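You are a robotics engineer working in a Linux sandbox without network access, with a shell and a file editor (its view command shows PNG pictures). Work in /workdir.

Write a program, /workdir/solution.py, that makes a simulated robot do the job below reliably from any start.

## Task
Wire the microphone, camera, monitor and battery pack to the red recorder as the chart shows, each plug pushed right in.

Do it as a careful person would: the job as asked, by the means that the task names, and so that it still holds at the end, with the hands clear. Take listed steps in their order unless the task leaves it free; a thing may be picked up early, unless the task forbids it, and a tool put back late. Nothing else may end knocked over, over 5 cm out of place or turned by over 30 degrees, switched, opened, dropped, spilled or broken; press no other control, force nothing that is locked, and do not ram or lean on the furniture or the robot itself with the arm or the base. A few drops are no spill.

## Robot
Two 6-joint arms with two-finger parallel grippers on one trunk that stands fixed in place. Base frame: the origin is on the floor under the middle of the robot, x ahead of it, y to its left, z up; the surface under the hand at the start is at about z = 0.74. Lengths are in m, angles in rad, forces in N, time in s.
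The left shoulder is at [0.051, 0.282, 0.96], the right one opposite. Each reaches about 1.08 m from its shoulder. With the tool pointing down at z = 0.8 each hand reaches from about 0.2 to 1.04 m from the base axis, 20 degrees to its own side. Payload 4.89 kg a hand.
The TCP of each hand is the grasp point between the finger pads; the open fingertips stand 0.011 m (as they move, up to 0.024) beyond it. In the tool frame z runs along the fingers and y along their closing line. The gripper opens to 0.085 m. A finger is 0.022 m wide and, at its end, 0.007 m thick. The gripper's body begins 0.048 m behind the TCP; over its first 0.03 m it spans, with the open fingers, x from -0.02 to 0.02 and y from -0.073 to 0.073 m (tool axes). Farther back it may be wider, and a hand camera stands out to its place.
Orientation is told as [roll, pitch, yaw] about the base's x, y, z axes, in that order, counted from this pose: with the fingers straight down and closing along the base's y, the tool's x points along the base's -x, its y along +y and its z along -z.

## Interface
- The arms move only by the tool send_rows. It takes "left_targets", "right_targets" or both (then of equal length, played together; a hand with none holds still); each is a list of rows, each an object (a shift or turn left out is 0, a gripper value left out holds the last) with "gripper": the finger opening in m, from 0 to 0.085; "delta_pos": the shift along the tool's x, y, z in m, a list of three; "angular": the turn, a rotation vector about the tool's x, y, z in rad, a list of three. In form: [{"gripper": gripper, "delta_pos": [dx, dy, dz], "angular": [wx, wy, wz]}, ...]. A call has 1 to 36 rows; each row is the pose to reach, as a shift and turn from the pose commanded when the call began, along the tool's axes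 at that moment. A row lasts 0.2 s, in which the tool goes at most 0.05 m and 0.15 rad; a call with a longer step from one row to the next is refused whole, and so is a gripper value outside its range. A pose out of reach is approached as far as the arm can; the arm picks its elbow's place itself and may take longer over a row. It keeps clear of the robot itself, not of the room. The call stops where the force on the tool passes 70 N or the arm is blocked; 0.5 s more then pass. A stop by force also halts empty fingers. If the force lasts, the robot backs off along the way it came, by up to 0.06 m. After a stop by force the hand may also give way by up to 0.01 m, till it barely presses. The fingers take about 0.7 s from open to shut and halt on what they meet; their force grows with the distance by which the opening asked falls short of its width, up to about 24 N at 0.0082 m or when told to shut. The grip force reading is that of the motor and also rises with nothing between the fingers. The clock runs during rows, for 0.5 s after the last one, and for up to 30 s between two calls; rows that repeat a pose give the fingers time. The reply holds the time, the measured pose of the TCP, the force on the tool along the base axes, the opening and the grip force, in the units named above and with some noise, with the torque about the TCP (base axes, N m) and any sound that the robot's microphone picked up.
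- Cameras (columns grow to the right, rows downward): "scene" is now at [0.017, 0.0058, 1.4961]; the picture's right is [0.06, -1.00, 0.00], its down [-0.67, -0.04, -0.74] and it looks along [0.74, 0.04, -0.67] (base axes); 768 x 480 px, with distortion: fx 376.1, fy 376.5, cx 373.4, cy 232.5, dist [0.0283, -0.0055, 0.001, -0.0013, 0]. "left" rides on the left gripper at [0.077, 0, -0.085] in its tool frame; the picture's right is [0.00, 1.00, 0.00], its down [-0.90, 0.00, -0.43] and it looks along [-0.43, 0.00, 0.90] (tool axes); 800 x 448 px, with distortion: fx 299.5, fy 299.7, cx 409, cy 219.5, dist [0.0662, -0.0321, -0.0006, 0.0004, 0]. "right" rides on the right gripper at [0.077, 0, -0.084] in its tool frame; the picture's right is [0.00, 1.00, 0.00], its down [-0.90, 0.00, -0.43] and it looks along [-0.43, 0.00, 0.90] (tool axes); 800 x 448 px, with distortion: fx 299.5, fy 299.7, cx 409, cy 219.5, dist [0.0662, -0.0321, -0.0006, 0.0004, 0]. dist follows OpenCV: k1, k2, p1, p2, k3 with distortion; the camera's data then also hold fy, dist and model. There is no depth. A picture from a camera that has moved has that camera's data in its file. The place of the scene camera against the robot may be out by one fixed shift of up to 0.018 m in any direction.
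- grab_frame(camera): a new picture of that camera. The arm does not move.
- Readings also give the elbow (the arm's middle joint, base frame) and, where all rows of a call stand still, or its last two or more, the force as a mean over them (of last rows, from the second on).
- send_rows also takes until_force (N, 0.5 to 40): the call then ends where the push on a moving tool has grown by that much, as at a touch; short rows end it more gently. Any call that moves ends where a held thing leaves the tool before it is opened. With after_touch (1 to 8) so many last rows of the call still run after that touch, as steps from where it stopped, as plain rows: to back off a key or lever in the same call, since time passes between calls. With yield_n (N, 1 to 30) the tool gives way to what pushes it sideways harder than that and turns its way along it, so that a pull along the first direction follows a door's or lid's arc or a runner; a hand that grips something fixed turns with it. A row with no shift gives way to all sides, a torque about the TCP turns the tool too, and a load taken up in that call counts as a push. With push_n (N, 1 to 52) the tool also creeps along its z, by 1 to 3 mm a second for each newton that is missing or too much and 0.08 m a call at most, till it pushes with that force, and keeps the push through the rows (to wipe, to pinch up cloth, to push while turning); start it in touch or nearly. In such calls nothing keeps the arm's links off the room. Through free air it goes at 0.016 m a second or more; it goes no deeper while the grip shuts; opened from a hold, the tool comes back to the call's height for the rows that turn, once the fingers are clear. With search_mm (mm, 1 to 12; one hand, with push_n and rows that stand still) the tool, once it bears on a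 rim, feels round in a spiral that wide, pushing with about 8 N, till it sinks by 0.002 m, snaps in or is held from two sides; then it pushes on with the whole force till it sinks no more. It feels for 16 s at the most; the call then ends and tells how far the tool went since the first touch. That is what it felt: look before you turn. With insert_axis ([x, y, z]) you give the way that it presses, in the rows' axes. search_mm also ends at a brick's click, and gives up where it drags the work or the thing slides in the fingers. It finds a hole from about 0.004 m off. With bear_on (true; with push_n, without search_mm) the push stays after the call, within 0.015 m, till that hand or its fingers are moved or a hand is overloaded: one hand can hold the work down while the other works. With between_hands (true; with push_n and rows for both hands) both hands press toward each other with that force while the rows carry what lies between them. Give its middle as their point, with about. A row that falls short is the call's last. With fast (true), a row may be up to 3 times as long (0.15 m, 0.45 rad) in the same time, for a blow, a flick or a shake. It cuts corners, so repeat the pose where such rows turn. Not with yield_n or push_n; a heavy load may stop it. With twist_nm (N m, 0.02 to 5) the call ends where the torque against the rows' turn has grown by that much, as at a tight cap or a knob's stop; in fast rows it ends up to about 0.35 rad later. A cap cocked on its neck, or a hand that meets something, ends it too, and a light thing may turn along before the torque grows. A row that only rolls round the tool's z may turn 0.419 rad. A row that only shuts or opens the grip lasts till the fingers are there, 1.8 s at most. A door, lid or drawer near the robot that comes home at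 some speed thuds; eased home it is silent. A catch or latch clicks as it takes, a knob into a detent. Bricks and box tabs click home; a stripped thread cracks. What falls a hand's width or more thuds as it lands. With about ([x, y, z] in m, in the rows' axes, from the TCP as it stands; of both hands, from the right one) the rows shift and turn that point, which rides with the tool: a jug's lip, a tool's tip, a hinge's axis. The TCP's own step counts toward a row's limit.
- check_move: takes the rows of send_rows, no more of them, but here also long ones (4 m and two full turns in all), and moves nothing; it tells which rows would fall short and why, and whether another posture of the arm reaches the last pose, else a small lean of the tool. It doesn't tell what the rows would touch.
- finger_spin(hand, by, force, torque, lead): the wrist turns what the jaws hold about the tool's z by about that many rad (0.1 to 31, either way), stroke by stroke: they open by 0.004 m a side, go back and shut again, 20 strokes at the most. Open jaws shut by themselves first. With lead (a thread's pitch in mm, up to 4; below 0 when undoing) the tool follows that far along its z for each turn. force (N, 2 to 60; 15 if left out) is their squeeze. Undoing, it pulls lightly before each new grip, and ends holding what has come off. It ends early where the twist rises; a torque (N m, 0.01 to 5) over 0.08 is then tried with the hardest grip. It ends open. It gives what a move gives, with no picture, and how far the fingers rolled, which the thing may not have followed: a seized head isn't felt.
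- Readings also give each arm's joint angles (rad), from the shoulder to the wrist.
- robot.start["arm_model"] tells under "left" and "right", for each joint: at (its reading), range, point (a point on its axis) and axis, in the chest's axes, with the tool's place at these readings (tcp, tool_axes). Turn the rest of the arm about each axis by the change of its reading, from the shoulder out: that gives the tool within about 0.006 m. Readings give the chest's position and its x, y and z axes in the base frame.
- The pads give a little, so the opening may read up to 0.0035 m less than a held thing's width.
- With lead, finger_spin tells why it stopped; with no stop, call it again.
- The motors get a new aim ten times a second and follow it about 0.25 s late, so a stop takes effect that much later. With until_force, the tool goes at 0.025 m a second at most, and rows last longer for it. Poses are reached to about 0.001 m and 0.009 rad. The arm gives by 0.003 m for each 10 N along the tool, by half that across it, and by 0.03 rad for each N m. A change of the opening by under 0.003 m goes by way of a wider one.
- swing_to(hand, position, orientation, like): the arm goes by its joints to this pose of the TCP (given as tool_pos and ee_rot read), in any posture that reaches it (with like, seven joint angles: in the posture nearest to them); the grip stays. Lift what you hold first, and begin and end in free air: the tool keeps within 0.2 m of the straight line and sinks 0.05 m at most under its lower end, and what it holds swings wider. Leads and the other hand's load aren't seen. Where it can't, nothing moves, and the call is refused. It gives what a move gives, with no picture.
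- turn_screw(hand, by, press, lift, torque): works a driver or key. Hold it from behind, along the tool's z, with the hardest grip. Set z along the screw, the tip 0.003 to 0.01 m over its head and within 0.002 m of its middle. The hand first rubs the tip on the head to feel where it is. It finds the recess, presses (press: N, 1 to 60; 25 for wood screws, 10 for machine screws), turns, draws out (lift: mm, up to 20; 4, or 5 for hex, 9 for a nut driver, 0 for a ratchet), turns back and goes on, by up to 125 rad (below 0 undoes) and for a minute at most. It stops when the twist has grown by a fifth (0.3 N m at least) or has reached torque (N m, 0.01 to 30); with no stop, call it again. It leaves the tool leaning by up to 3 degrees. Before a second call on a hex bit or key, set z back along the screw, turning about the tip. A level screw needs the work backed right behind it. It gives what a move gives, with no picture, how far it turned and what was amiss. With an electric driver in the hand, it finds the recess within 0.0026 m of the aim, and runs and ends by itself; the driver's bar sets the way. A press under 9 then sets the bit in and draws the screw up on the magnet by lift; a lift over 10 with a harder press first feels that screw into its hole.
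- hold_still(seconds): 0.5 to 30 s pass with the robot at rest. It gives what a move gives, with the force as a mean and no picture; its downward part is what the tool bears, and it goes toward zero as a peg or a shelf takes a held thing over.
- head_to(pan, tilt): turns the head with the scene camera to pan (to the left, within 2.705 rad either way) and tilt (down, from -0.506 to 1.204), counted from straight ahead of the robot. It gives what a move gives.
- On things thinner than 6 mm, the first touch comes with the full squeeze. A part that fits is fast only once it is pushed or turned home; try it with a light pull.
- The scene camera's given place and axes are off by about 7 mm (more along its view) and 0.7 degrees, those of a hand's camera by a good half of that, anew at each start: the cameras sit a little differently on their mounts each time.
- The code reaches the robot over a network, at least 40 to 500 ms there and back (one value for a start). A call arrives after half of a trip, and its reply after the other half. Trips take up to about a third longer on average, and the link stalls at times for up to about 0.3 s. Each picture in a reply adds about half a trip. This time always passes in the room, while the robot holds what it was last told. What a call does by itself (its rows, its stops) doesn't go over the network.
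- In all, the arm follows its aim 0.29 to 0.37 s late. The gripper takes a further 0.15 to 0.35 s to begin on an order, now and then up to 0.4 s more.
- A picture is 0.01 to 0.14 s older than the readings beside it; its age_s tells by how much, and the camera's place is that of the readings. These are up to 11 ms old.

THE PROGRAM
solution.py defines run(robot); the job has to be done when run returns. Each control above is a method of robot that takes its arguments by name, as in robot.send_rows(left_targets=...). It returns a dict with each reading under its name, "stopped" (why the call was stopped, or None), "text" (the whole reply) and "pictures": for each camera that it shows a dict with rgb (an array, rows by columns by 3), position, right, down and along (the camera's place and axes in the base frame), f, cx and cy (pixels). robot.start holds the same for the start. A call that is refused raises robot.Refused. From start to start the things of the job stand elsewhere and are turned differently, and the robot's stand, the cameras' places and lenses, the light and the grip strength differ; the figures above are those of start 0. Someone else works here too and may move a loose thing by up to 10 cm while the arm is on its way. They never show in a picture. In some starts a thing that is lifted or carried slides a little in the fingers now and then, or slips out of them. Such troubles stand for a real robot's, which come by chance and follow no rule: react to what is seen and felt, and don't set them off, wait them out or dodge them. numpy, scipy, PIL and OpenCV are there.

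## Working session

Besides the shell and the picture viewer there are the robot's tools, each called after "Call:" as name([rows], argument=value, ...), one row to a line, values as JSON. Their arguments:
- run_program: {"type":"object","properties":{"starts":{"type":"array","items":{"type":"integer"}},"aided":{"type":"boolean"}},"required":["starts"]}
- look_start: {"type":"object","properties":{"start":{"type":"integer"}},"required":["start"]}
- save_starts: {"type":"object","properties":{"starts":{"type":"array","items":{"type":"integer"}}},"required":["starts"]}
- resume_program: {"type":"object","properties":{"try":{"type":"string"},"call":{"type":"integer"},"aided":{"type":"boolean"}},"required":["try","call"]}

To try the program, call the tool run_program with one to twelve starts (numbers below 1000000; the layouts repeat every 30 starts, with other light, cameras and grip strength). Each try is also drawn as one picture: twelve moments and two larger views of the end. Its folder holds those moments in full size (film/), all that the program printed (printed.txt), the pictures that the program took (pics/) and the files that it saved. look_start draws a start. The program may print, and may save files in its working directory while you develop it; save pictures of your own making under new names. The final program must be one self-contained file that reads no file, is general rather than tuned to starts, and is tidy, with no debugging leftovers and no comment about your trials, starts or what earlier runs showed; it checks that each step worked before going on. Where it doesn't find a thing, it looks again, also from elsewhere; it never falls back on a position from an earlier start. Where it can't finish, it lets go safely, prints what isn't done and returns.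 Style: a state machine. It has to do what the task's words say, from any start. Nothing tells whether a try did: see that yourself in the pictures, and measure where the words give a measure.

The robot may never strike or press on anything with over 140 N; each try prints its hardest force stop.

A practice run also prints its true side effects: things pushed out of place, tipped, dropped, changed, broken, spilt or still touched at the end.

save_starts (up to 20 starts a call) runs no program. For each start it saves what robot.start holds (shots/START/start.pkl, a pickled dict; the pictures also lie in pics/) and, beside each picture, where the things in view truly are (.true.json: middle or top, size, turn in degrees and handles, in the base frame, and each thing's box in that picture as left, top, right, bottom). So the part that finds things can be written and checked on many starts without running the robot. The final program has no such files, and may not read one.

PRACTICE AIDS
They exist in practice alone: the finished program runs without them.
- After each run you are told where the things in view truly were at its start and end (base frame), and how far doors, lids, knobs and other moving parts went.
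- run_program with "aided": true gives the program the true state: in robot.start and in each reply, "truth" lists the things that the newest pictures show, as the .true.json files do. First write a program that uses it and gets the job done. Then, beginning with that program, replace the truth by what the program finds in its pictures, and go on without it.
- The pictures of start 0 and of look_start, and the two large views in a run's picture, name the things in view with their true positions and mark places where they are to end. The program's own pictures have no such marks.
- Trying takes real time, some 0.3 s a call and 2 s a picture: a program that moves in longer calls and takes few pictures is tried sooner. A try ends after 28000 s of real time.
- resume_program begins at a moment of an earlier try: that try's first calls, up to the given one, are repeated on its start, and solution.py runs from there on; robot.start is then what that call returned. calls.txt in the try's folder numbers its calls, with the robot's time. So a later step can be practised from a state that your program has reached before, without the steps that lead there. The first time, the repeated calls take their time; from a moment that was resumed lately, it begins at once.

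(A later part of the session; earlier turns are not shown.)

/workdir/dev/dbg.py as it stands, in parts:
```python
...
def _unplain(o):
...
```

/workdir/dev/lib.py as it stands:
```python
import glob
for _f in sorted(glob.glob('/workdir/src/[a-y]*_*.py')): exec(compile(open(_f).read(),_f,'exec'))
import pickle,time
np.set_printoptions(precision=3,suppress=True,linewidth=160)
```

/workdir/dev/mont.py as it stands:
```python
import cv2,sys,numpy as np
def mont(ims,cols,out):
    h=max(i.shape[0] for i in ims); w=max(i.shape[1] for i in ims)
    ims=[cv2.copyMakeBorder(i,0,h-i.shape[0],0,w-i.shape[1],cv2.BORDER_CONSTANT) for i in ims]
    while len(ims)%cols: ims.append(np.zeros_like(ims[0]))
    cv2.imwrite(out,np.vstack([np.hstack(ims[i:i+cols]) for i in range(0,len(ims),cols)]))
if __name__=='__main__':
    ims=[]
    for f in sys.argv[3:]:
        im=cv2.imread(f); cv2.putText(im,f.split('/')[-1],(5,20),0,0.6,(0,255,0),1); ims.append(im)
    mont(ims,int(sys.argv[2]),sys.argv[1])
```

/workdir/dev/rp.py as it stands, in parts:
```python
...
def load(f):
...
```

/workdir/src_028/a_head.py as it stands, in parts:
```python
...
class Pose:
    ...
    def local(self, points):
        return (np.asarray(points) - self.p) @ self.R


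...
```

View /workdir/view/b.png

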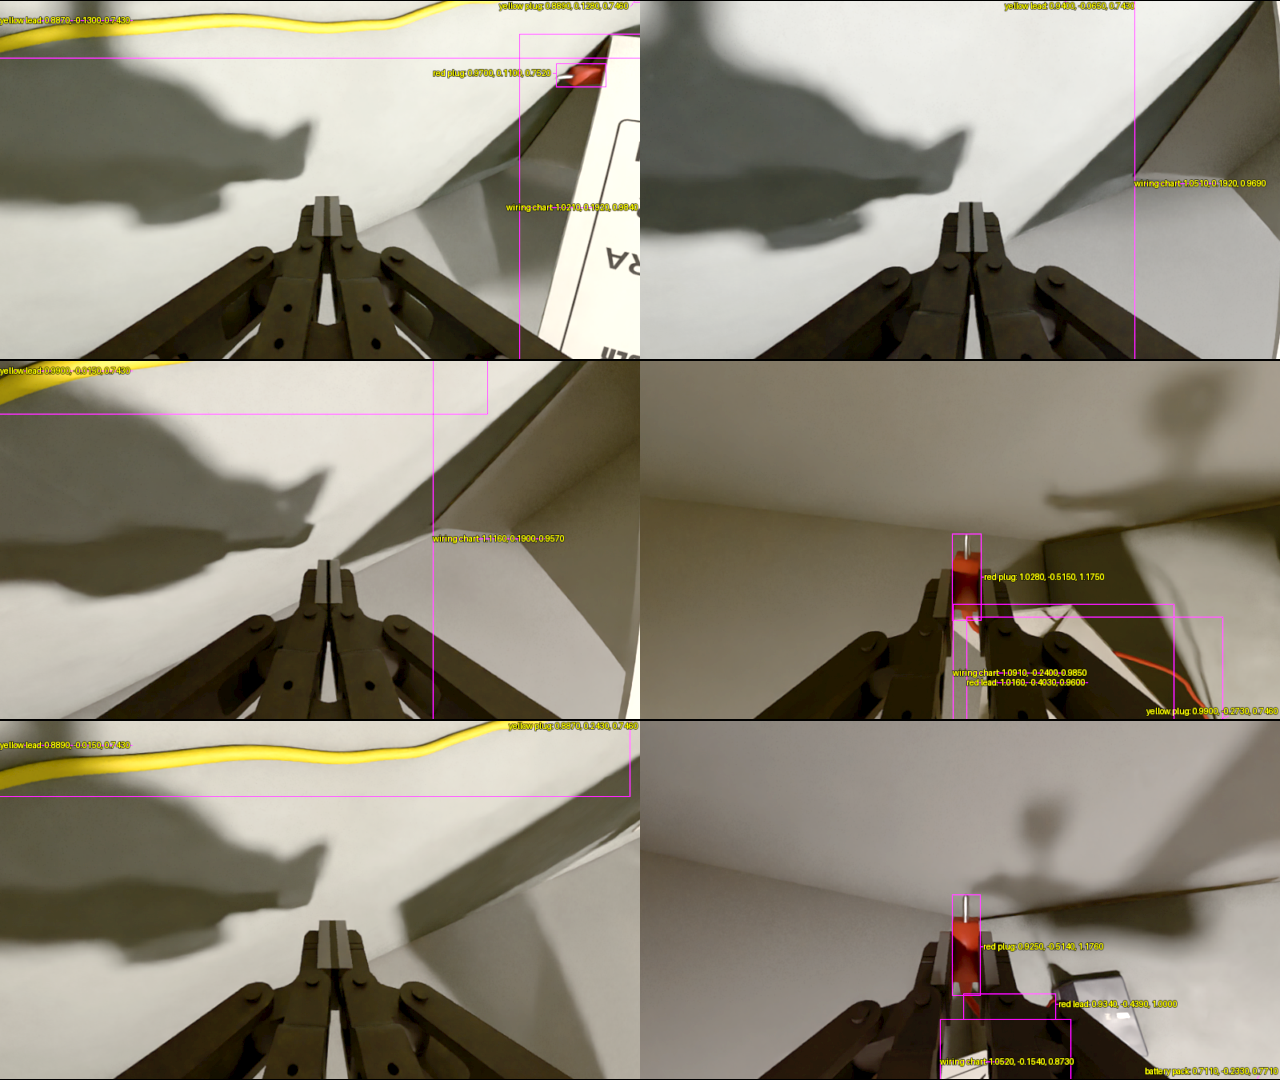

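View /workdir/view/a.png

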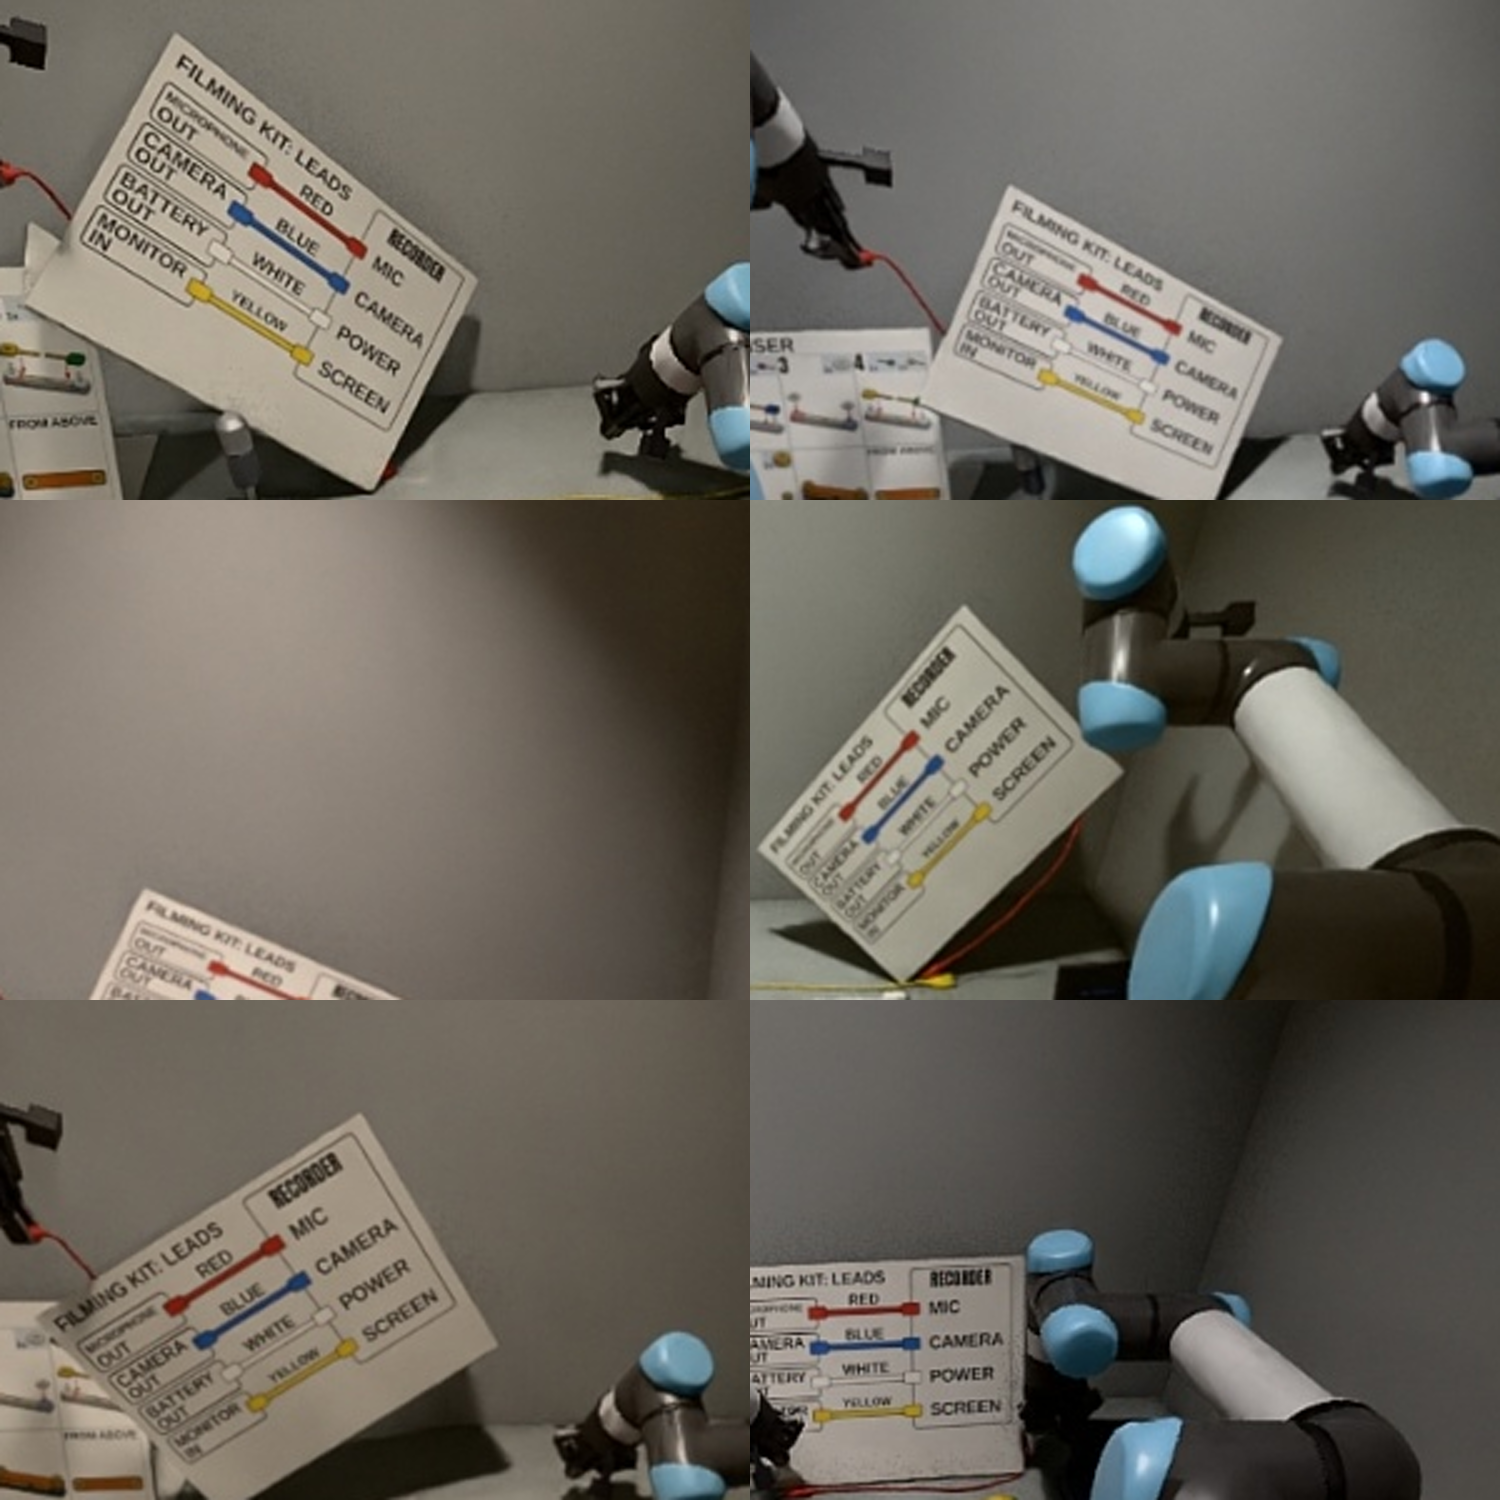

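```bash
cd /workdir && python3 dev/pf.py 29 28 27 | cut -c1-330
```

```text
29 182 (2)
   S  red , chart ,   156. , 210. , 102.3, 48.2 
   draw_n w  | take_c right cost 1.0/2.5 pitch 90 roll 6 | hold_c 
   draw_o w132 0/7 5/8 4/7 5/7 5/7 8/8 29/32 1/1 !a move was stopped: stopped in row 3 (left hand): the force  | S  red , chart ,   183. , 204.5, 96.7, 24. 
   draw_n w  | take_c left  cost 9.6/10.6 pitch 70 roll -6
   lead_r w176 1 1 1 1 1 1 1 1 1 1 1 1 1 !the fingers hold more than the red plug | S  red , chart ,   182.3, 210. , 95.7, 21.8 
   draw_n w  | take_c left  cost 9.1/13.1 pitch 70 roll 0
   lead_r w131 1 0 1 1 1 0 1 1 2 3 3 2 1 2 1 2 1 2 1 1 1 1 1 0 0 | hold_c 
   draw_o w130 0/4 1/5 1/2 1/4 0/3 1/4 1/3 1/2 4/7 3/6 4/7 4/8 4/9 7/9 6/11 5/7 6/8 7/5 19/8 12/9 1/1 !a move was stopped: stopped in row 2 (left hand): the held t | S  white , recorder , None , yellow , chart ,   35.3, 44.6, 121.3, 311.6 
29 189 (9)
   S  red , chart ,   210. , 210. , 45.9, 47.7 
   draw_n w  | take_c left  cost 5.5/7.5 pitch 80 roll -6
   lead_r w133 1 1 1 1 1 1 1 6 7 11 20 20 28 20 13 22 16 0 2 1 2 0 1 1 | hold_c 
   draw_o w128 4/5 2/6 3/5 4/6 4/7 4/8 11/18 6/13 15/29 1/5 !a move was stopped: stopped in row 3 (left hand): the held t | S  red , chart ,   177. , 150.5, 79.8, 40.8 
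   draw_n w  | take_c left  cost 0.8/1.8 pitch 90 roll 0 | hold_c 
   draw_o w128 1/7 4/7 5/8 4/10 3/7 5/6 6/8 4/7 6/6 6/7 7/8 8/11 7/10 11/10 0/1 1/6 0/5 1/5 0/6 1/6 1/1 0/1 1/1 | S  yellow , chart ,   210. , -101.8, 79.8, 323.6 
   draw_n w  | take_c left  cost 9.7/13.5 pitch 80 roll 12 | hold_c 
   draw_o w207 1/7 2/7 1/6 2/7 2/8 0/4 2/5 1/6 1/5 1/4 1/6 1/6 1/5 0/6 0/1 1/1 1/1 | S -
29 191 (11)
   S  red , chart ,   210. , 210. , 47.6, 46.7 
   draw_n w232 0 1 1 0 0 1 0 1 1 3 2 1 4 2 1 4 3 9 15 1 1 1 1 1 1 0 1 1 1 0 1 1 4 1 1 3 1 2 3 6 8 15 0 0 1 1 | S  red , chart ,   210. , 210. , 45.3, 42. 
   draw_n w180 0 0 1 1 1 1 0 1 2 4 2 3 3 1 1 1 1 | S  red , chart ,   210. , 210. , 46.9, 39.7 
   draw_n w  | take_c left  cost 3.6/4.7 pitch 110 roll 0
   lead_r w127 1 1 1 1 1 2 1 1 4 1 4 7 10 10 13 15 29 46 !the red lead is stuck fast | S  red , chart ,   210. , 210. , 20.6, 43.4 
   draw_n w  | take_c left  cost 4.6/8.8 pitch 110 roll -6
   lead_r w219 1 2 !the red plug is not where it was seen | S  red , chart ,   194. , 210. , 35.5, 42.5 
   draw_n w  | take_c left  cost 5.1/12.3 pitch 110 roll 6
   lead_r w128 1 1 1 0 1 1 2 5 10 24 39 !the red lead is stuck fast | S  red , chart ,   191.1, 210. , 39.2, 41.2 
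29 193 (13)
   S  red , chart ,   -67. , 210. , 326.7, 45.4 
   draw_n w142 0 1 0 1 1 1 2 2 1 3 3 1 2 3 5 7 7 1 0 0 0 | S  red , chart ,   -69. , 210. , 328.2, 46. 
   draw_n w  | take_c right cost 5.4/7.1 pitch 110 roll 12 | hold_c 
   draw_o w133 1/6 2/4 2/8 3/6 4/8 4/7 10/10 22/30 5/14 5/11 3/11 5/14 1/3 1/7 1/6 1/1 1/1 1/1 | S  red , chart ,   -182.6, 210. , 348.4, 92. 
29 196 (16)
   S  red , chart ,   -6. , 210. , 256. , 51.9 
   draw_n w  | take_c right cost 0.9/3.0 pitch 90 roll 6 | hold_c 
   draw_o w126 1/5 2/7 4/6 4/8 4/8 6/10 9/14 9/17 10/23 4/8 5/9 6/11 1/3 1/5 1/3 1/5 1/6 1/5 1/0 1/1 1/1 | S  red , chart ,   -79.9, 210. , 288.2, 76.4 
29 197 (17)
   S  red , chart ,   210. , 210. , 55.9, 41.4 
   draw_n w  | take_c left  cost 9.4/11.0 pitch 90 roll -18
   lead_r w132 1 0 1 1 1 1 3 1 3 5 8 13 15 19 25 12 4 4 6 1 1 0 2 1 1 1 | hold_c 
   draw_o w132 2/5 4/4 4/5 4/6 4/8 5/8 7/12 13/27 4/11 4/10 5/9 6/10 6/10 4/8 7/9 8/10 9/12 8/12 11/15 12/16 15/15 14/17 1/5 1/6 0/1 1/2 0/1 | S -
29 199 (19)
   S  red , chart ,   210. , 210. , 46.5, 49.1 
   draw_n w  | take_c left  cost 2.0/3.7 pitch 90 roll -6
   lead_r w133 1 1 1 1 2 1 1 1 1 2 4 4 11 5 3 4 7 2 1 1 1 1 1 0 | hold_c 
   draw_o w127 1/8 2/7 1/5 1/4 0/5 4/7 7/13 3/4 4/7 3/7 1/6 1/3 0/6 2/6 1/6 1/6 5/5 10/9 9/8 9/12 11/14 2/1 1/4 1/5 1/1 1/1 0/1 | S  red , chart ,   -40. , 116.1, 311.3, 57.7 
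29 201 (21)
   S  red , chart ,   210. , 210. , 45.2, 50.7 
   draw_n w  | take_c left  cost 0.9/2.5 pitch 90 roll 0
   lead_r w132 0 1 1 1 1 0 2 3 3 3 10 6 9 6 3 4 5 6 2 1 1 1 1 1 1 | hold_c 
   draw_o w131 3/4 5/7 4/7 4/6 4/7 5/9 16/21 4/9 !a move was stopped: stopped in row 3 (right hand): the force | S  yellow , chart ,   210. , -203.4, 100.4, 411.9 , red , chart ,   210. , 118.2, 50.3, 47.2 
   draw_n w  | take_c left  cost 3.8/5.7 pitch 80 roll 0 !the fingers met something on their way to the plug | S  yellow , chart ,   210. , -202.6, 99.3, 412.2 , red , chart ,   210. , 118.3, 49.6, 46.7 
   draw_n w  | take_c left  cost 4.9/9.9 pitch 90 roll 6 | hold_c 
   draw_o w209 2/6 6/9 1/6 1/7 1/7 1/5 1/6 1/6 1/6 1/6 1/6 1/1 1/2 0/1 | S  yellow , chart ,   185.9, -64.8, 69.2, 188.1 , red , chart ,   210. , 117.3, 53.9, 47.3 
   draw_n w  | take_c left  cost 4.3/4.9 pitch 100 roll 6 | hold_c 
   draw_o w133 1/5 4/7 5/8 6/12 19/33 1/2 !a move was stopped: stopped in row 3 (right hand): the force | S -
29 203 (23)
   S  red , chart ,   210. , 176. , 44.9, 81.1 
   draw_n w  | take_c left  cost 4.6/6.2 pitch 100 roll -12
   lead_r w132 1 0 1 0 1 2 1 0 2 4 5 8 7 6 2 0 2 2 4 1 1 2 1 0 2 1 | hold_c 
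   draw_o w134 1/6 1/6 3/6 4/6 5/8 1/1 1/5 1/6 1/6 1/5 1/5 0/5 1/5 1/5 1/6 1/6 8/10 9/10 10/10 10/10 14/16 1/2 1/5 2/5 1/1 1/1 1/1 | S -
29 204 (24)
   S  red , chart ,   210. , 148. , 45.9, 110.5 
   draw_n w136 1 1 1 1 1 1 1 1 3 5 9 12 1 1 1 1 | S  red , chart ,   210. , 148.1, 44.1, 109.7 
   draw_n w  | take_c left  cost 2.6/3.9 pitch 100 roll -6 | hold_c 
   draw_o w126 2/5 2/7 4/7 5/6 1/0 1/2 2/8 0/4 0/4 3/4 2/5 1/5 1/8 1/5 2/6 1/5 1/5 0/6 1/6 1/6 1/5 0/5 1/7 1/6 1/1 0/1 0/0 | S -
29 206 (26)
   S  red , chart ,   210. , 210. , 51.7, 42. 
   draw_n w180 0 0 1 1 0 1 1 3 1 2 1 2 1 2 4 3 4 0 1 1 1 1 1 0 !the red plug is not where it was seen | S  red , chart ,   -25. , 185. , 285.2, 64.3 
   draw_n w  | take_c right cost 9.1/13.3 pitch 100 roll 12 | hold_c 
   draw_o w127 1/5 6/6 2/6 3/7 4/7 2/7 3/6 3/6 3/8 4/7 4/7 2/5 1/8 7/6 0/5 0/1 0/1 1/1 | S  yellow , chart ,   -141.6, 210. , 413.4, 30.1 
   draw_n w240 0 1 1 1 1 0 0 1 2 1 1 4 2 1 3 5 12 19 0 1 1 1 | S  yellow , chart ,   -77.6, 210. , 342.8, 36.5 
   draw_n w  | take_c right cost 1.3/5.1 pitch 100 roll 0 | hold_c 
   draw_o w212 1/6 2/5 2/5 1/6 0/6 1/6 0/5 1/5 0/6 1/6 1/8 0/7 1/7 0/1 1/1 1/1 | S -
29 207 (27)
   S  red , chart ,   -17. , 210. , 279.9, 42.1 
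   draw_n w  | take_c right cost 0.9/3.0 pitch 90 roll 6 | hold_c 
   draw_o w129 2/5 4/6 4/7 4/6 5/7 6/8 10/14 9/15 4/10 5/8 4/9 5/10 1/3 1/3 0/6 0/5 1/6 1/0 0/1 0/1 | S  red , chart ,   -60. , 95.9, 237.2, 144.6 
28 156 (6)
   S  blue , recorder , None , red , chart ,   210. , 209.1, 49.5, 44.  | clasp_  | lift_o  | S  red , chart ,   210. , 210. , 51.8, 42.4  | take_c left  cost 1.3/3.2 pitch 90 roll -6
   lead_r w133 1 1 1 1 1 1 1 1 1 1 2 3 3 3 3 3 2 4 6 1 1 3 2 1 1 1 | hold_c 
   draw_o w127 1 1 1 0 1 1 3 9 1 1 1 1 1 0 1 1 1 8 16 16 22 1 1 1 1 1 1 | S -
28 158 (8)
   S  blue , battery , None  | clasp_  | lift_o  | S -
28 163 (13)
   S  red , chart ,   -70. , 210. , 329.8, 47.4  | take_c right cost 9.7/11.5 pitch 110 roll 18 | hold_c 
   draw_o w134 2 1 2 3 3 1 !a move was stopped: stopped in row 6 (right hand): the held  | S  red , chart ,   -76. , 210. , 330.2, 47.4  | take_c right cost 2.7/6.3 pitch 110 roll 0 !the fingers hold more than the red plug | S  red , chart ,   -76. , 210. , 329.7, 48.4  | take_c  !the left hand finds no place to hold the chart |
28 171 (21)
   S  red , chart ,   210. , 210. , 47.2, 49.8  | take_c left  cost 0.9/2.5 pitch 90 roll -6
   lead_r w126 1 1 1 1 1 1 1 1 1 3 6 6 8 12 12 3 3 4 4 1 2 1 1 1 1 1 | hold_c 
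   draw_o w129 1 3 4 4 10 19 8 !a move was stopped: stopped in row 3 (right hand): the force | S  red , chart ,   210. , 134.7, 37. , 43.8  | take_c left  cost 4.9/11.6 pitch 90 roll -6 | hold_c 
   draw_o w126 1 1 2 5 8 19 27 4 3 5 5 4 5 4 5 5 7 6 9 16 10 9 7 0 1 1 1 | S -
28 176 (26)
   S  red , chart ,   210. , 189. , 52.9, 63.  | take_c left  cost 10.8/13.0 pitch 110 roll -18
   lead_r w282 1 1 !the red plug is not where it was seen | S  red , chart ,   -23. , 191. , 284. , 60.7  | take_c right cost 13.4/15.2 pitch 100 roll 18 | hold_c 
   draw_o w131 4 4 2 2 1 3 5 4 3 5 4 0 1 0 1 1 1 1 1 0 | S  red , chart ,   -44. , 144. , 316.8, 78.6 
27 122 (2)
   S  red , chart ,   155. , 210. , 100.8, 48.5  | take_c right cost 1.0/2.5 pitch 90 roll 6 | hold_c 
   draw_o w129 1 3 4 3 7 16 5 4 5 4 4 5 6 5 5 7 14 12 1 1 1 1 1 1 1 0 1 1 | S -
27 131 (11)
   S  red , chart ,   210. , 210. , 49.1, 48.9  | take_c left  cost 11.4/13.4 pitch 110 roll -18
   lead_r w303 1 1 1 2 1 1 7 !the red plug is not in the fingers | S  red , chart ,   210. , 210. , 48.1, 49.2  | take_c left  cost 13.7/18.8 pitch 110 roll -24
   lead_r w132 1 1 1 1 1 2 2 1 2 2 1 1 3 1 3 9 15 23 23 25 25 10 3 4 5 1 0 2 1 1 1 1 | hold_c 
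   draw_o w131 4 4 1 1 3 1 1 !a move was stopped: stopped in row 1 (left hand): the held t | S - !the left hand is not empty | S - !the left hand is not empty | S - !the left hand is not empty | S - !the left hand is not empty | S - !the left hand is not empty | S - !the left hand is not empty | S - !the left hand is not empty |
27 134 (14)
   S  red , chart ,   -94. , 210. , 352.2, 49.8  | take_c right cost 3.1/4.2 pitch 80 roll 6 | hold_c 
   draw_o w126 1 1 2 4 5 6 7 9 1 1 1 1 2 1 1 0 1 | S -
27 137 (17)
   S  red , chart ,   210. , 210. , 57.3, 42.8  | take_c left  cost 9.6/11.2 pitch 90 roll -18
   lead_r w131 1 1 1 1 1 1 1 1 1 0 1 0 1 3 2 8 2 3 2 4 1 2 1 2 1 1 1 | hold_c 
   draw_o w130 1 3 4 3 5 10 9 4 6 4 4 5 7 7 6 7 8 9 13 12 11 10 1 1 1 1 0 | S -
27 139 (19)
   S  red , chart ,   210. , 210. , 47.8, 49.8  | take_c left  cost 2.1/3.8 pitch 90 roll -6
   lead_r w128 1 0 1 1 1 1 2 1 2 2 5 10 2 3 5 4 1 1 2 1 1 1 0 | hold_c 
   draw_o w132 1 1 3 3 6 6 14 4 2 0 1 1 1 1 0 0 8 9 10 18 20 2 1 1 1 1 1 | S -
27 144 (24)
   S  red , chart ,   210. , 146. , 47.6, 113.3  | take_c left  cost 9.7/13.5 pitch 80 roll -18 | hold_c 
   draw_o w133 2 2 3 4 3 10 23 5 4 4 0 1 1 1 1 1 1 8 10 9 1 1 1 1 1 1 1 1 | S -
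```

```bash
cd /workdir && cat > dev/fv.py <<'E'
# haul steps in chart axes: fingertip place (u,ahead,h) and force
import sys,glob,re
exec(open('dev/lib.py').read()); exec(open('dev/rp.py').read())
for arg in sys.argv[1:]:
    r,s,name,k=arg.split(':'); d=f'runs/{int(r):03d}_start{s}'
    ch=_unplain(pickle.load(open(d+'/001_survey.pkl','rb'))['after'])['scene'].room.chart
    blk=[b for b in open(d+'/log.txt').read().split('== ')[1:] if b.split()[0]==name][int(k)]
    out=[]
    for m in re.finditer(r'^\d+ t\d+ (\w) .*?p\[([^\]]*)\] F\[([^\]]*)\] o(\d+) T(\S+) w0\.0(\d+)',blk,re.M):
        p=ch.local(np.array(m[2].split(),float)/1000)*1000; F=np.array(m[3].split(),float)@ch.R
        if np.linalg.norm(F)>2.5 or out: out.append(f'({p[0]:.0f},{p[1]:.0f},{p[2]:.0f})F{F[0]:.0f},{F[1]:.0f},{F[2]:.0f}/{m[4]}')
    print(arg,m[1],' '.join(out[:14]))
E
python3 dev/fv.py 29:191:lead_round:0 29:191:lead_round:2 29:189:lead_round:0 29:197:lead_round:0 27:131:lead_round:1 29:199:lead_round:0 29:201:lead_round:0 29:182:draw_out:0 29:189:draw_out:0 29:201:draw_out:0 29:193:draw_out:0 29:197:draw_out:0 28:171:draw_out:1 27:144:draw_out:0 29:196:draw_out:0
```

```text
29:191:lead_round:0 r (244,-33,29)F-1,-1,4/1 (-234,-31,28)F-1,0,0/3 (224,-48,30)F3,1,2/2 (208,-51,31)F5,1,5/2 (199,-51,31)F7,-1,7/2 (183,-50,30)F7,1,6/5 (169,-49,30)F12,0,5/9 (148,-47,33)F15,-1,1/15 (132,-46,39)F29,-1,-0/30 (105,-46,41)F46,-2,-0/45
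29:191:lead_round:2 r (156,-51,30)F5,-0,-0/3 (139,-50,32)F10,-1,-0/9 (124,-49,35)F23,-2,-0/22 (104,-46,39)F39,-2,-1/37
29:189:lead_round:0 r (238,-24,27)F3,2,4/3 (225,-31,27)F4,2,5/3 (213,-34,26)F9,0,6/5 (198,-33,26)F18,-1,8/12 (179,-34,26)F18,-1,9/12 (163,-32,26)F26,-3,10/18 (137,-32,27)F20,-2,2/17 (121,-31,35)F12,-1,-2/12 (99,-30,37)F21,-3,-6/21 (61,-31,39)F15,-3,-3/18 (89,-29,40)F-0,-0,0/2 (120,-28,33)F-2,-1,0/3 (149,-31,30)F-1,-0,0/2 (179,-30,30)F-2,-0,1/2
29:197:lead_round:0 r (250,20,28)F0,-1,3/1 (-240,10,30)F-1,-0,1/2 (246,-22,29)F1,0,3/1 (234,-28,29)F3,1,3/1 (222,-36,31)F3,2,7/1 (207,-37,31)F7,-1,10/1 (196,-37,30)F8,0,13/1 (184,-37,30)F11,-1,16/2 (168,-36,30)F19,-1,15/10 (139,-36,28)F9,-3,7/4 (121,-36,33)F4,0,-1/4 (94,-35,38)F4,-1,-1/4 (65,-34,39)F6,-1,-1/4 (92,-32,40)F-1,-1,1/2
27:131:lead_round:1 r 
29:199:lead_round:0 r (195,-34,25)F4,-1,1/1 (180,-32,26)F4,0,-1/4 (162,-31,26)F11,1,0/10 (137,-32,29)F5,-0,-2/5 (119,-30,36)F3,-1,-1/4 (91,-30,36)F4,-1,-1/4 (60,-31,35)F7,-1,-2/6 (88,-30,35)F-2,1,0/1 (121,-29,33)F-1,1,0/1 (150,-30,31)F-1,-0,1/1 (180,-30,30)F-0,-0,1/1 (180,-31,29)F0,-1,-0/1 (180,-30,60)F-0,-0,0/1 (180,-31,89)F0,-0,-0/1
29:201:lead_round:0 r (252,-19,28)F2,-0,-1/2 (237,-23,26)F2,-0,-0/3 (225,-32,26)F3,0,1/1 (215,-33,26)F10,0,0/8 (192,-33,26)F6,-0,0/8 (179,-33,25)F9,0,2/11 (158,-33,25)F6,-1,2/4 (143,-36,32)F2,-1,-2/2 (125,-33,38)F3,-1,-2/3 (95,-34,39)F4,0,-2/5 (64,-35,38)F5,-1,-2/6 (92,-30,37)F-1,-1,1/1 (121,-30,33)F-1,-0,1/1 (150,-29,31)F-1,-0,0/0
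29:182:draw_out:0 r (249,-10,28)F-2,4,0/8 (237,-28,33)F-1,2,-3/7 (217,-34,43)F1,3,-3/7 (200,-36,44)F5,0,-1/7 (180,-51,53)F8,-2,-2/8 (161,-70,58)F27,-1,-8/32 (137,-83,66)F-1,1,-0/1
29:189:draw_out:0 l (-248,6,29)F3,1,0/5 (-243,-16,33)F0,2,0/6 (-232,-26,37)F1,2,-2/5 (-218,-30,44)F-1,2,-3/6 (-203,-31,46)F-3,0,-3/7 (-182,-44,56)F-3,2,-2/8 (-160,-63,63)F-9,2,-4/18 (-131,-83,73)F-4,3,-2/13 (-111,-103,81)F-7,11,-8/29 (-85,-123,93)F0,1,-0/5
29:201:draw_out:0 l (-255,9,27)F3,1,-0/4 (-250,-11,27)F4,3,2/7 (-236,-27,35)F1,3,-3/7 (-219,-33,40)F2,2,-3/6 (-199,-37,43)F-2,2,-3/7 (-178,-46,51)F-3,3,-3/9 (-159,-67,58)F-16,0,-5/21 (-149,-77,61)F-2,3,-3/9
29:193:draw_out:0 l (216,-41,46)F1,1,-3/6 (197,-44,46)F2,3,-2/8 (176,-55,54)F3,1,-2/7 (152,-75,63)F9,-1,-4/10 (132,-94,72)F21,-1,-5/30 (93,-115,85)F3,3,-3/14 (78,-134,92)F1,3,-3/11 (56,-154,101)F1,2,-2/11 (37,-174,110)F0,4,-2/14 (16,-196,119)F-0,0,-1/3 (1,-218,125)F1,1,-1/7 (-16,-240,126)F0,0,-0/6 (-121,-22,84)F-1,-1,-0/1 (-125,-45,106)F0,0,0/1
29:197:draw_out:0 r (-251,-15,31)F-1,4,1/4 (-236,-30,37)F1,3,-2/5 (-219,-38,42)F-1,3,-3/6 (-202,-40,47)F-2,2,-3/8 (-182,-60,58)F-2,3,-3/8 (-156,-77,67)F-5,4,-3/12 (-133,-96,76)F-10,5,-6/27 (-105,-118,86)F-3,2,-2/11 (-85,-137,96)F-2,3,-2/10 (-65,-157,103)F-1,3,-3/9 (-44,-178,113)F-2,4,-4/10 (-26,-198,123)F-2,4,-3/10 (-7,-222,123)F-0,3,-2/8 (9,-247,122)F-1,6,-3/9
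28:171:draw_out:1 r 
27:144:draw_out:0 r 
29:196:draw_out:0 l (232,-30,37)F-1,2,-3/6 (215,-34,43)F-0,3,-3/8 (199,-36,44)F1,2,-3/8 (178,-53,53)F3,4,-4/10 (154,-73,62)F6,4,-4/14 (127,-92,73)F7,4,-4/17 (104,-113,81)F7,5,-5/23 (78,-133,92)F2,2,-2/8 (61,-153,99)F3,3,-3/9 (39,-175,110)F3,4,-3/11 (20,-195,119)F0,-0,1/3 (3,-218,120)F-0,1,-1/5 (-15,-242,121)F-0,1,-0/3 (-30,-266,120)F1,-0,0/5
```

```bash
cd /workdir && cat src/g1_plan.py; tail -3 runs/030_start134/calls.txt | cut -c1-600; python3 - <<'E'
import cv2,glob,numpy as np
fs=sorted(glob.glob('runs/030_start134/film/*'))[-4:]; print(fs)
ims=[cv2.imread(f) for f in fs]; print(ims[0].shape)
h,w=ims[0].shape[:2]
ims=[cv2.resize(im[int(.1*h):int(.55*h),int(.42*w):int(.85*w)],None,fx=2.2*768/w,fy=2.2*768/w,interpolation=cv2.INTER_CUBIC) for im in ims]
cv2.imwrite('view/a.png',np.vstack([np.hstack(ims[i:i+2]) for i in (0,2)]))
E
```

```text
# ----------------------------------------------------------------------- grasps

HOVER, STAND_OFF = 0.07, 0.035
HOPELESS = 100
# The pitch is the angle from the plug's axis to the fingers.  A plug that is to be
# wired must sit square in the pads, and the hand must clear the socket's device.
FOR_WIRING = dict(pitches=range(25, 96, 10), yaws=range(-20, 21, 10), rolls=range(-12, 13, 6), flips=(0, 1))
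FOR_SHIFTING = dict(pitches=range(40, 131, 10), yaws=(-20, -10, 0, 10, 20),
                    rolls=range(-30, 31, 6), flips=(0, 1))
FOR_PINCHING = dict(pitches=range(60, 121, 15), yaws=(-15, 0, 15), rolls=(-10, 0, 10), flips=(0, 1))


@dataclass
class Grasp:
    """One way, or a stack of ways, to take a plug."""
    tool: Pose      # where the fingers close
    held: Pose      # the plug in tool axes once the pads have squared it up
    width: float    # what the fingers close on
    opening: float  # of the fingers before that
    roll: float     # of the fingers about the plug, as they close
    cost: float

    def __getitem__(self, index):
        return Grasp(*(value[index] for value in vars(self).values()))

    def best(self):
        return self[np.argmin(self.cost)]


def fingertip_drop(R, opening):
    """How far the fingers' lowest corner lies below the middle between their ends."""
    return 0.011 * np.abs(R[..., 2, 0]) + (opening / 2 + 0.007) * np.abs(R[..., 2, 1])


def pose_cost(hand, poses, tool, obstacles):
    """A cost that is small where the hand is within reach and well clear of everything."""
    centres, radii, room = arm_balls(hand, poses, tool)
    gap = obstacles.clearance(centres, radii)
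    return (4 * nearness(gap, 0.006) + 4 * nearness(room, 0.004) + HOPELESS * ((gap < 0) | (room < 0.002))
            + 4 * pressing(obstacles.cable_clearance(centres, radii), 0.008))


def grasp_options(hand, plug, widths, obstacles, best_pitch, pitches, yaws, rolls, flips):
    """Grasps across a plug, whose widths are given along its y and its x."""
    quarter, *angles, flip = combinations(range(4), pitches, yaws, rolls, flips)
    sides = plug.R @ turn(UP, quarter * np.pi / 2)
    usable = (sides[:, 2, 0] > -0.3) & (np.abs(sides[:, 2, 1]) < 0.75)
    quarter, flip, sides = quarter[usable], flip[usable], sides[usable]
    pitch, yaw, roll = np.radians(angles)[:, usable]
    leaning = turn(LEFT, -pitch) @ turn(UP, flip * np.pi)
    R = sides @ turn(AHEAD, yaw) @ turn(UP, roll) @ leaning
    width = np.where(quarter % 2, widths[1], widths[0])
    opening = width + 0.009 + 0.002 * np.round((0.02 * np.abs(yaw) + 0.008 * np.abs(roll)) / 0.002)
    tips = plug.p + (sides @ np.column_stack([0.011 * np.abs(np.cos(pitch)) - 0.0055, 0 * pitch,
                                              0.003 * np.cos(pitch)])[..., None])[..., 0]
    lift = np.maximum(TABLE + 0.001 + fingertip_drop(R, opening) - tips[:, 2], 0)
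    tool = Pose(tips + np.outer(lift, UP) - FINGERTIP * R[..., 2], R)
    centre = (tool.inverse() @ plug).p * [1, 0, 1]
    held = Pose(centre, np.swapaxes(leaning, 1, 2) @ turn(UP, -quarter * np.pi / 2))
    cost = (np.abs(np.degrees(pitch) - best_pitch) / 12 + (yaw / 0.16) ** 2 + (roll / 0.13) ** 2
            + HOPELESS * (lift > 0.013) + flip)
    for size in np.unique(opening):
        these = opening == size
        fingers = np.vstack([finger_balls(size) - [0, 0, back, 0] for back in (0, 0.007, 0.02)])
        fingers = tool[these].points(fingers[:, :3]), fingers[:, 3]
        gap = obstacles.clearance(*fingers, table=False)
        cost[these] += 30 * nearness(gap, 0.0015) + HOPELESS * (gap < 0)
        cost[these] += 10 * ramp(obstacles.cable_clearance(*fingers), 0.0, -0.005)
        between = tool[these].points([(0, 0, z) for z in (-0.04, -0.02, 0)])
        cost[these] += 20 * ramp(obstacles.cable_clearance(between, size / 2), 0.002, -0.003)
        cost[these] += pose_cost(hand, tool[these], body_balls(size), obstacles)
        cost[these] += pose_cost(hand, tool[these].shifted(-STAND_OFF * R[these, :, 2]),
                                 hand_balls(size), obstacles) / 4
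    return Grasp(tool, held, width, opening, roll, cost)


def pinch_options(hand, plug, cable, obstacles):
    """For each of some places on the cable behind a plug, the best grasp on the cable there."""
    grasps = [grasp_options(hand, place, (CABLE, CABLE), obstacles, 90, **FOR_PINCHING).best()
              for place in trace_cable(cable, plug)]
    return [replace(grasp, held=grasp.tool.inverse() @ plug,
                    cost=grasp.cost + 6 + 50 * distance(grasp.tool.p, plug.p)) for grasp in grasps]


def carrying(grasp, kind):
    """Balls for the hand with a plug in it; one that is held by its cable dangles and gives way."""
    plug = [placed(grasp.held, plug_balls(kind))] if grasp.width > CABLE else []
    return np.vstack([hand_balls(grasp.width), *plug])


def wrist_roll(hand, poses):
    return Posture(hand, poses.p, poses.R[..., 2]).roll_of(poses.R)


def plan_insertion(hand, grasp, socket, room, obstacles, other_end):
    """The best way round for a held plug to sit in a socket: its cost and the plug's turn."""
    spins = np.radians((0, 180) if LEADS[socket.colour].flat else range(0, 360, 15))
    tool = room.seated(socket, spins) @ grasp.held.inverse()
    opening = grasp.width + 0.009
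    fingers = tool.points(finger_balls(opening)[:, :3]), finger_balls(opening)[:, 3]
    cost = pose_cost(hand, tool, body_balls(opening), obstacles)
    cost += 4 * nearness(obstacles.clearance(*fingers), 0.002)
    cost += pose_cost(hand, tool.shifted(HOVER * UP), hand_balls(opening), obstacles) / 2
    cost += 0.6 * np.abs(wrist_roll(hand, tool) - wrist_roll(hand, stack([grasp.tool])))
    # The cable should fall away from the hand, not over it.
    away = unit(level(other_end - room.mouth(socket).p))
    arches = other_end[2] > TABLE + 0.03
    cost += (12 if arches else 3) * ramp(-level(tool.R[..., 2]) @ away / 0.7, -0.5, 1) ** 2
    return cost.min(), spins[np.argmin(cost)]


def laying(grasp, plug, spots):
    """Tool poses that put a plug, taken with this grasp, down at the spots."""
    R = spots.R @ frame(plug.R[:, 2], UP + 1e-6 * AHEAD).T @ grasp.tool.R
    tool = Pose(spots.p - (R @ grasp.held.p[:, None])[..., 0], R)
    tips = tool.p + FINGERTIP * R[..., 2]
    lift = np.maximum(TABLE + 0.002 + fingertip_drop(R, grasp.opening) - tips[..., 2], 0.001)
    return tool.shifted(lift[..., None] * UP)


40 70.4 s grab_frame
41 72.8 s send_rows
42 72.9 s grab_frame
['runs/030_start134/film/08_67s.png', 'runs/030_start134/film/09_70s.png', 'runs/030_start134/film/10_73s.png', 'runs/030_start134/film/11_73s.png']
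(400, 640, 3)
```

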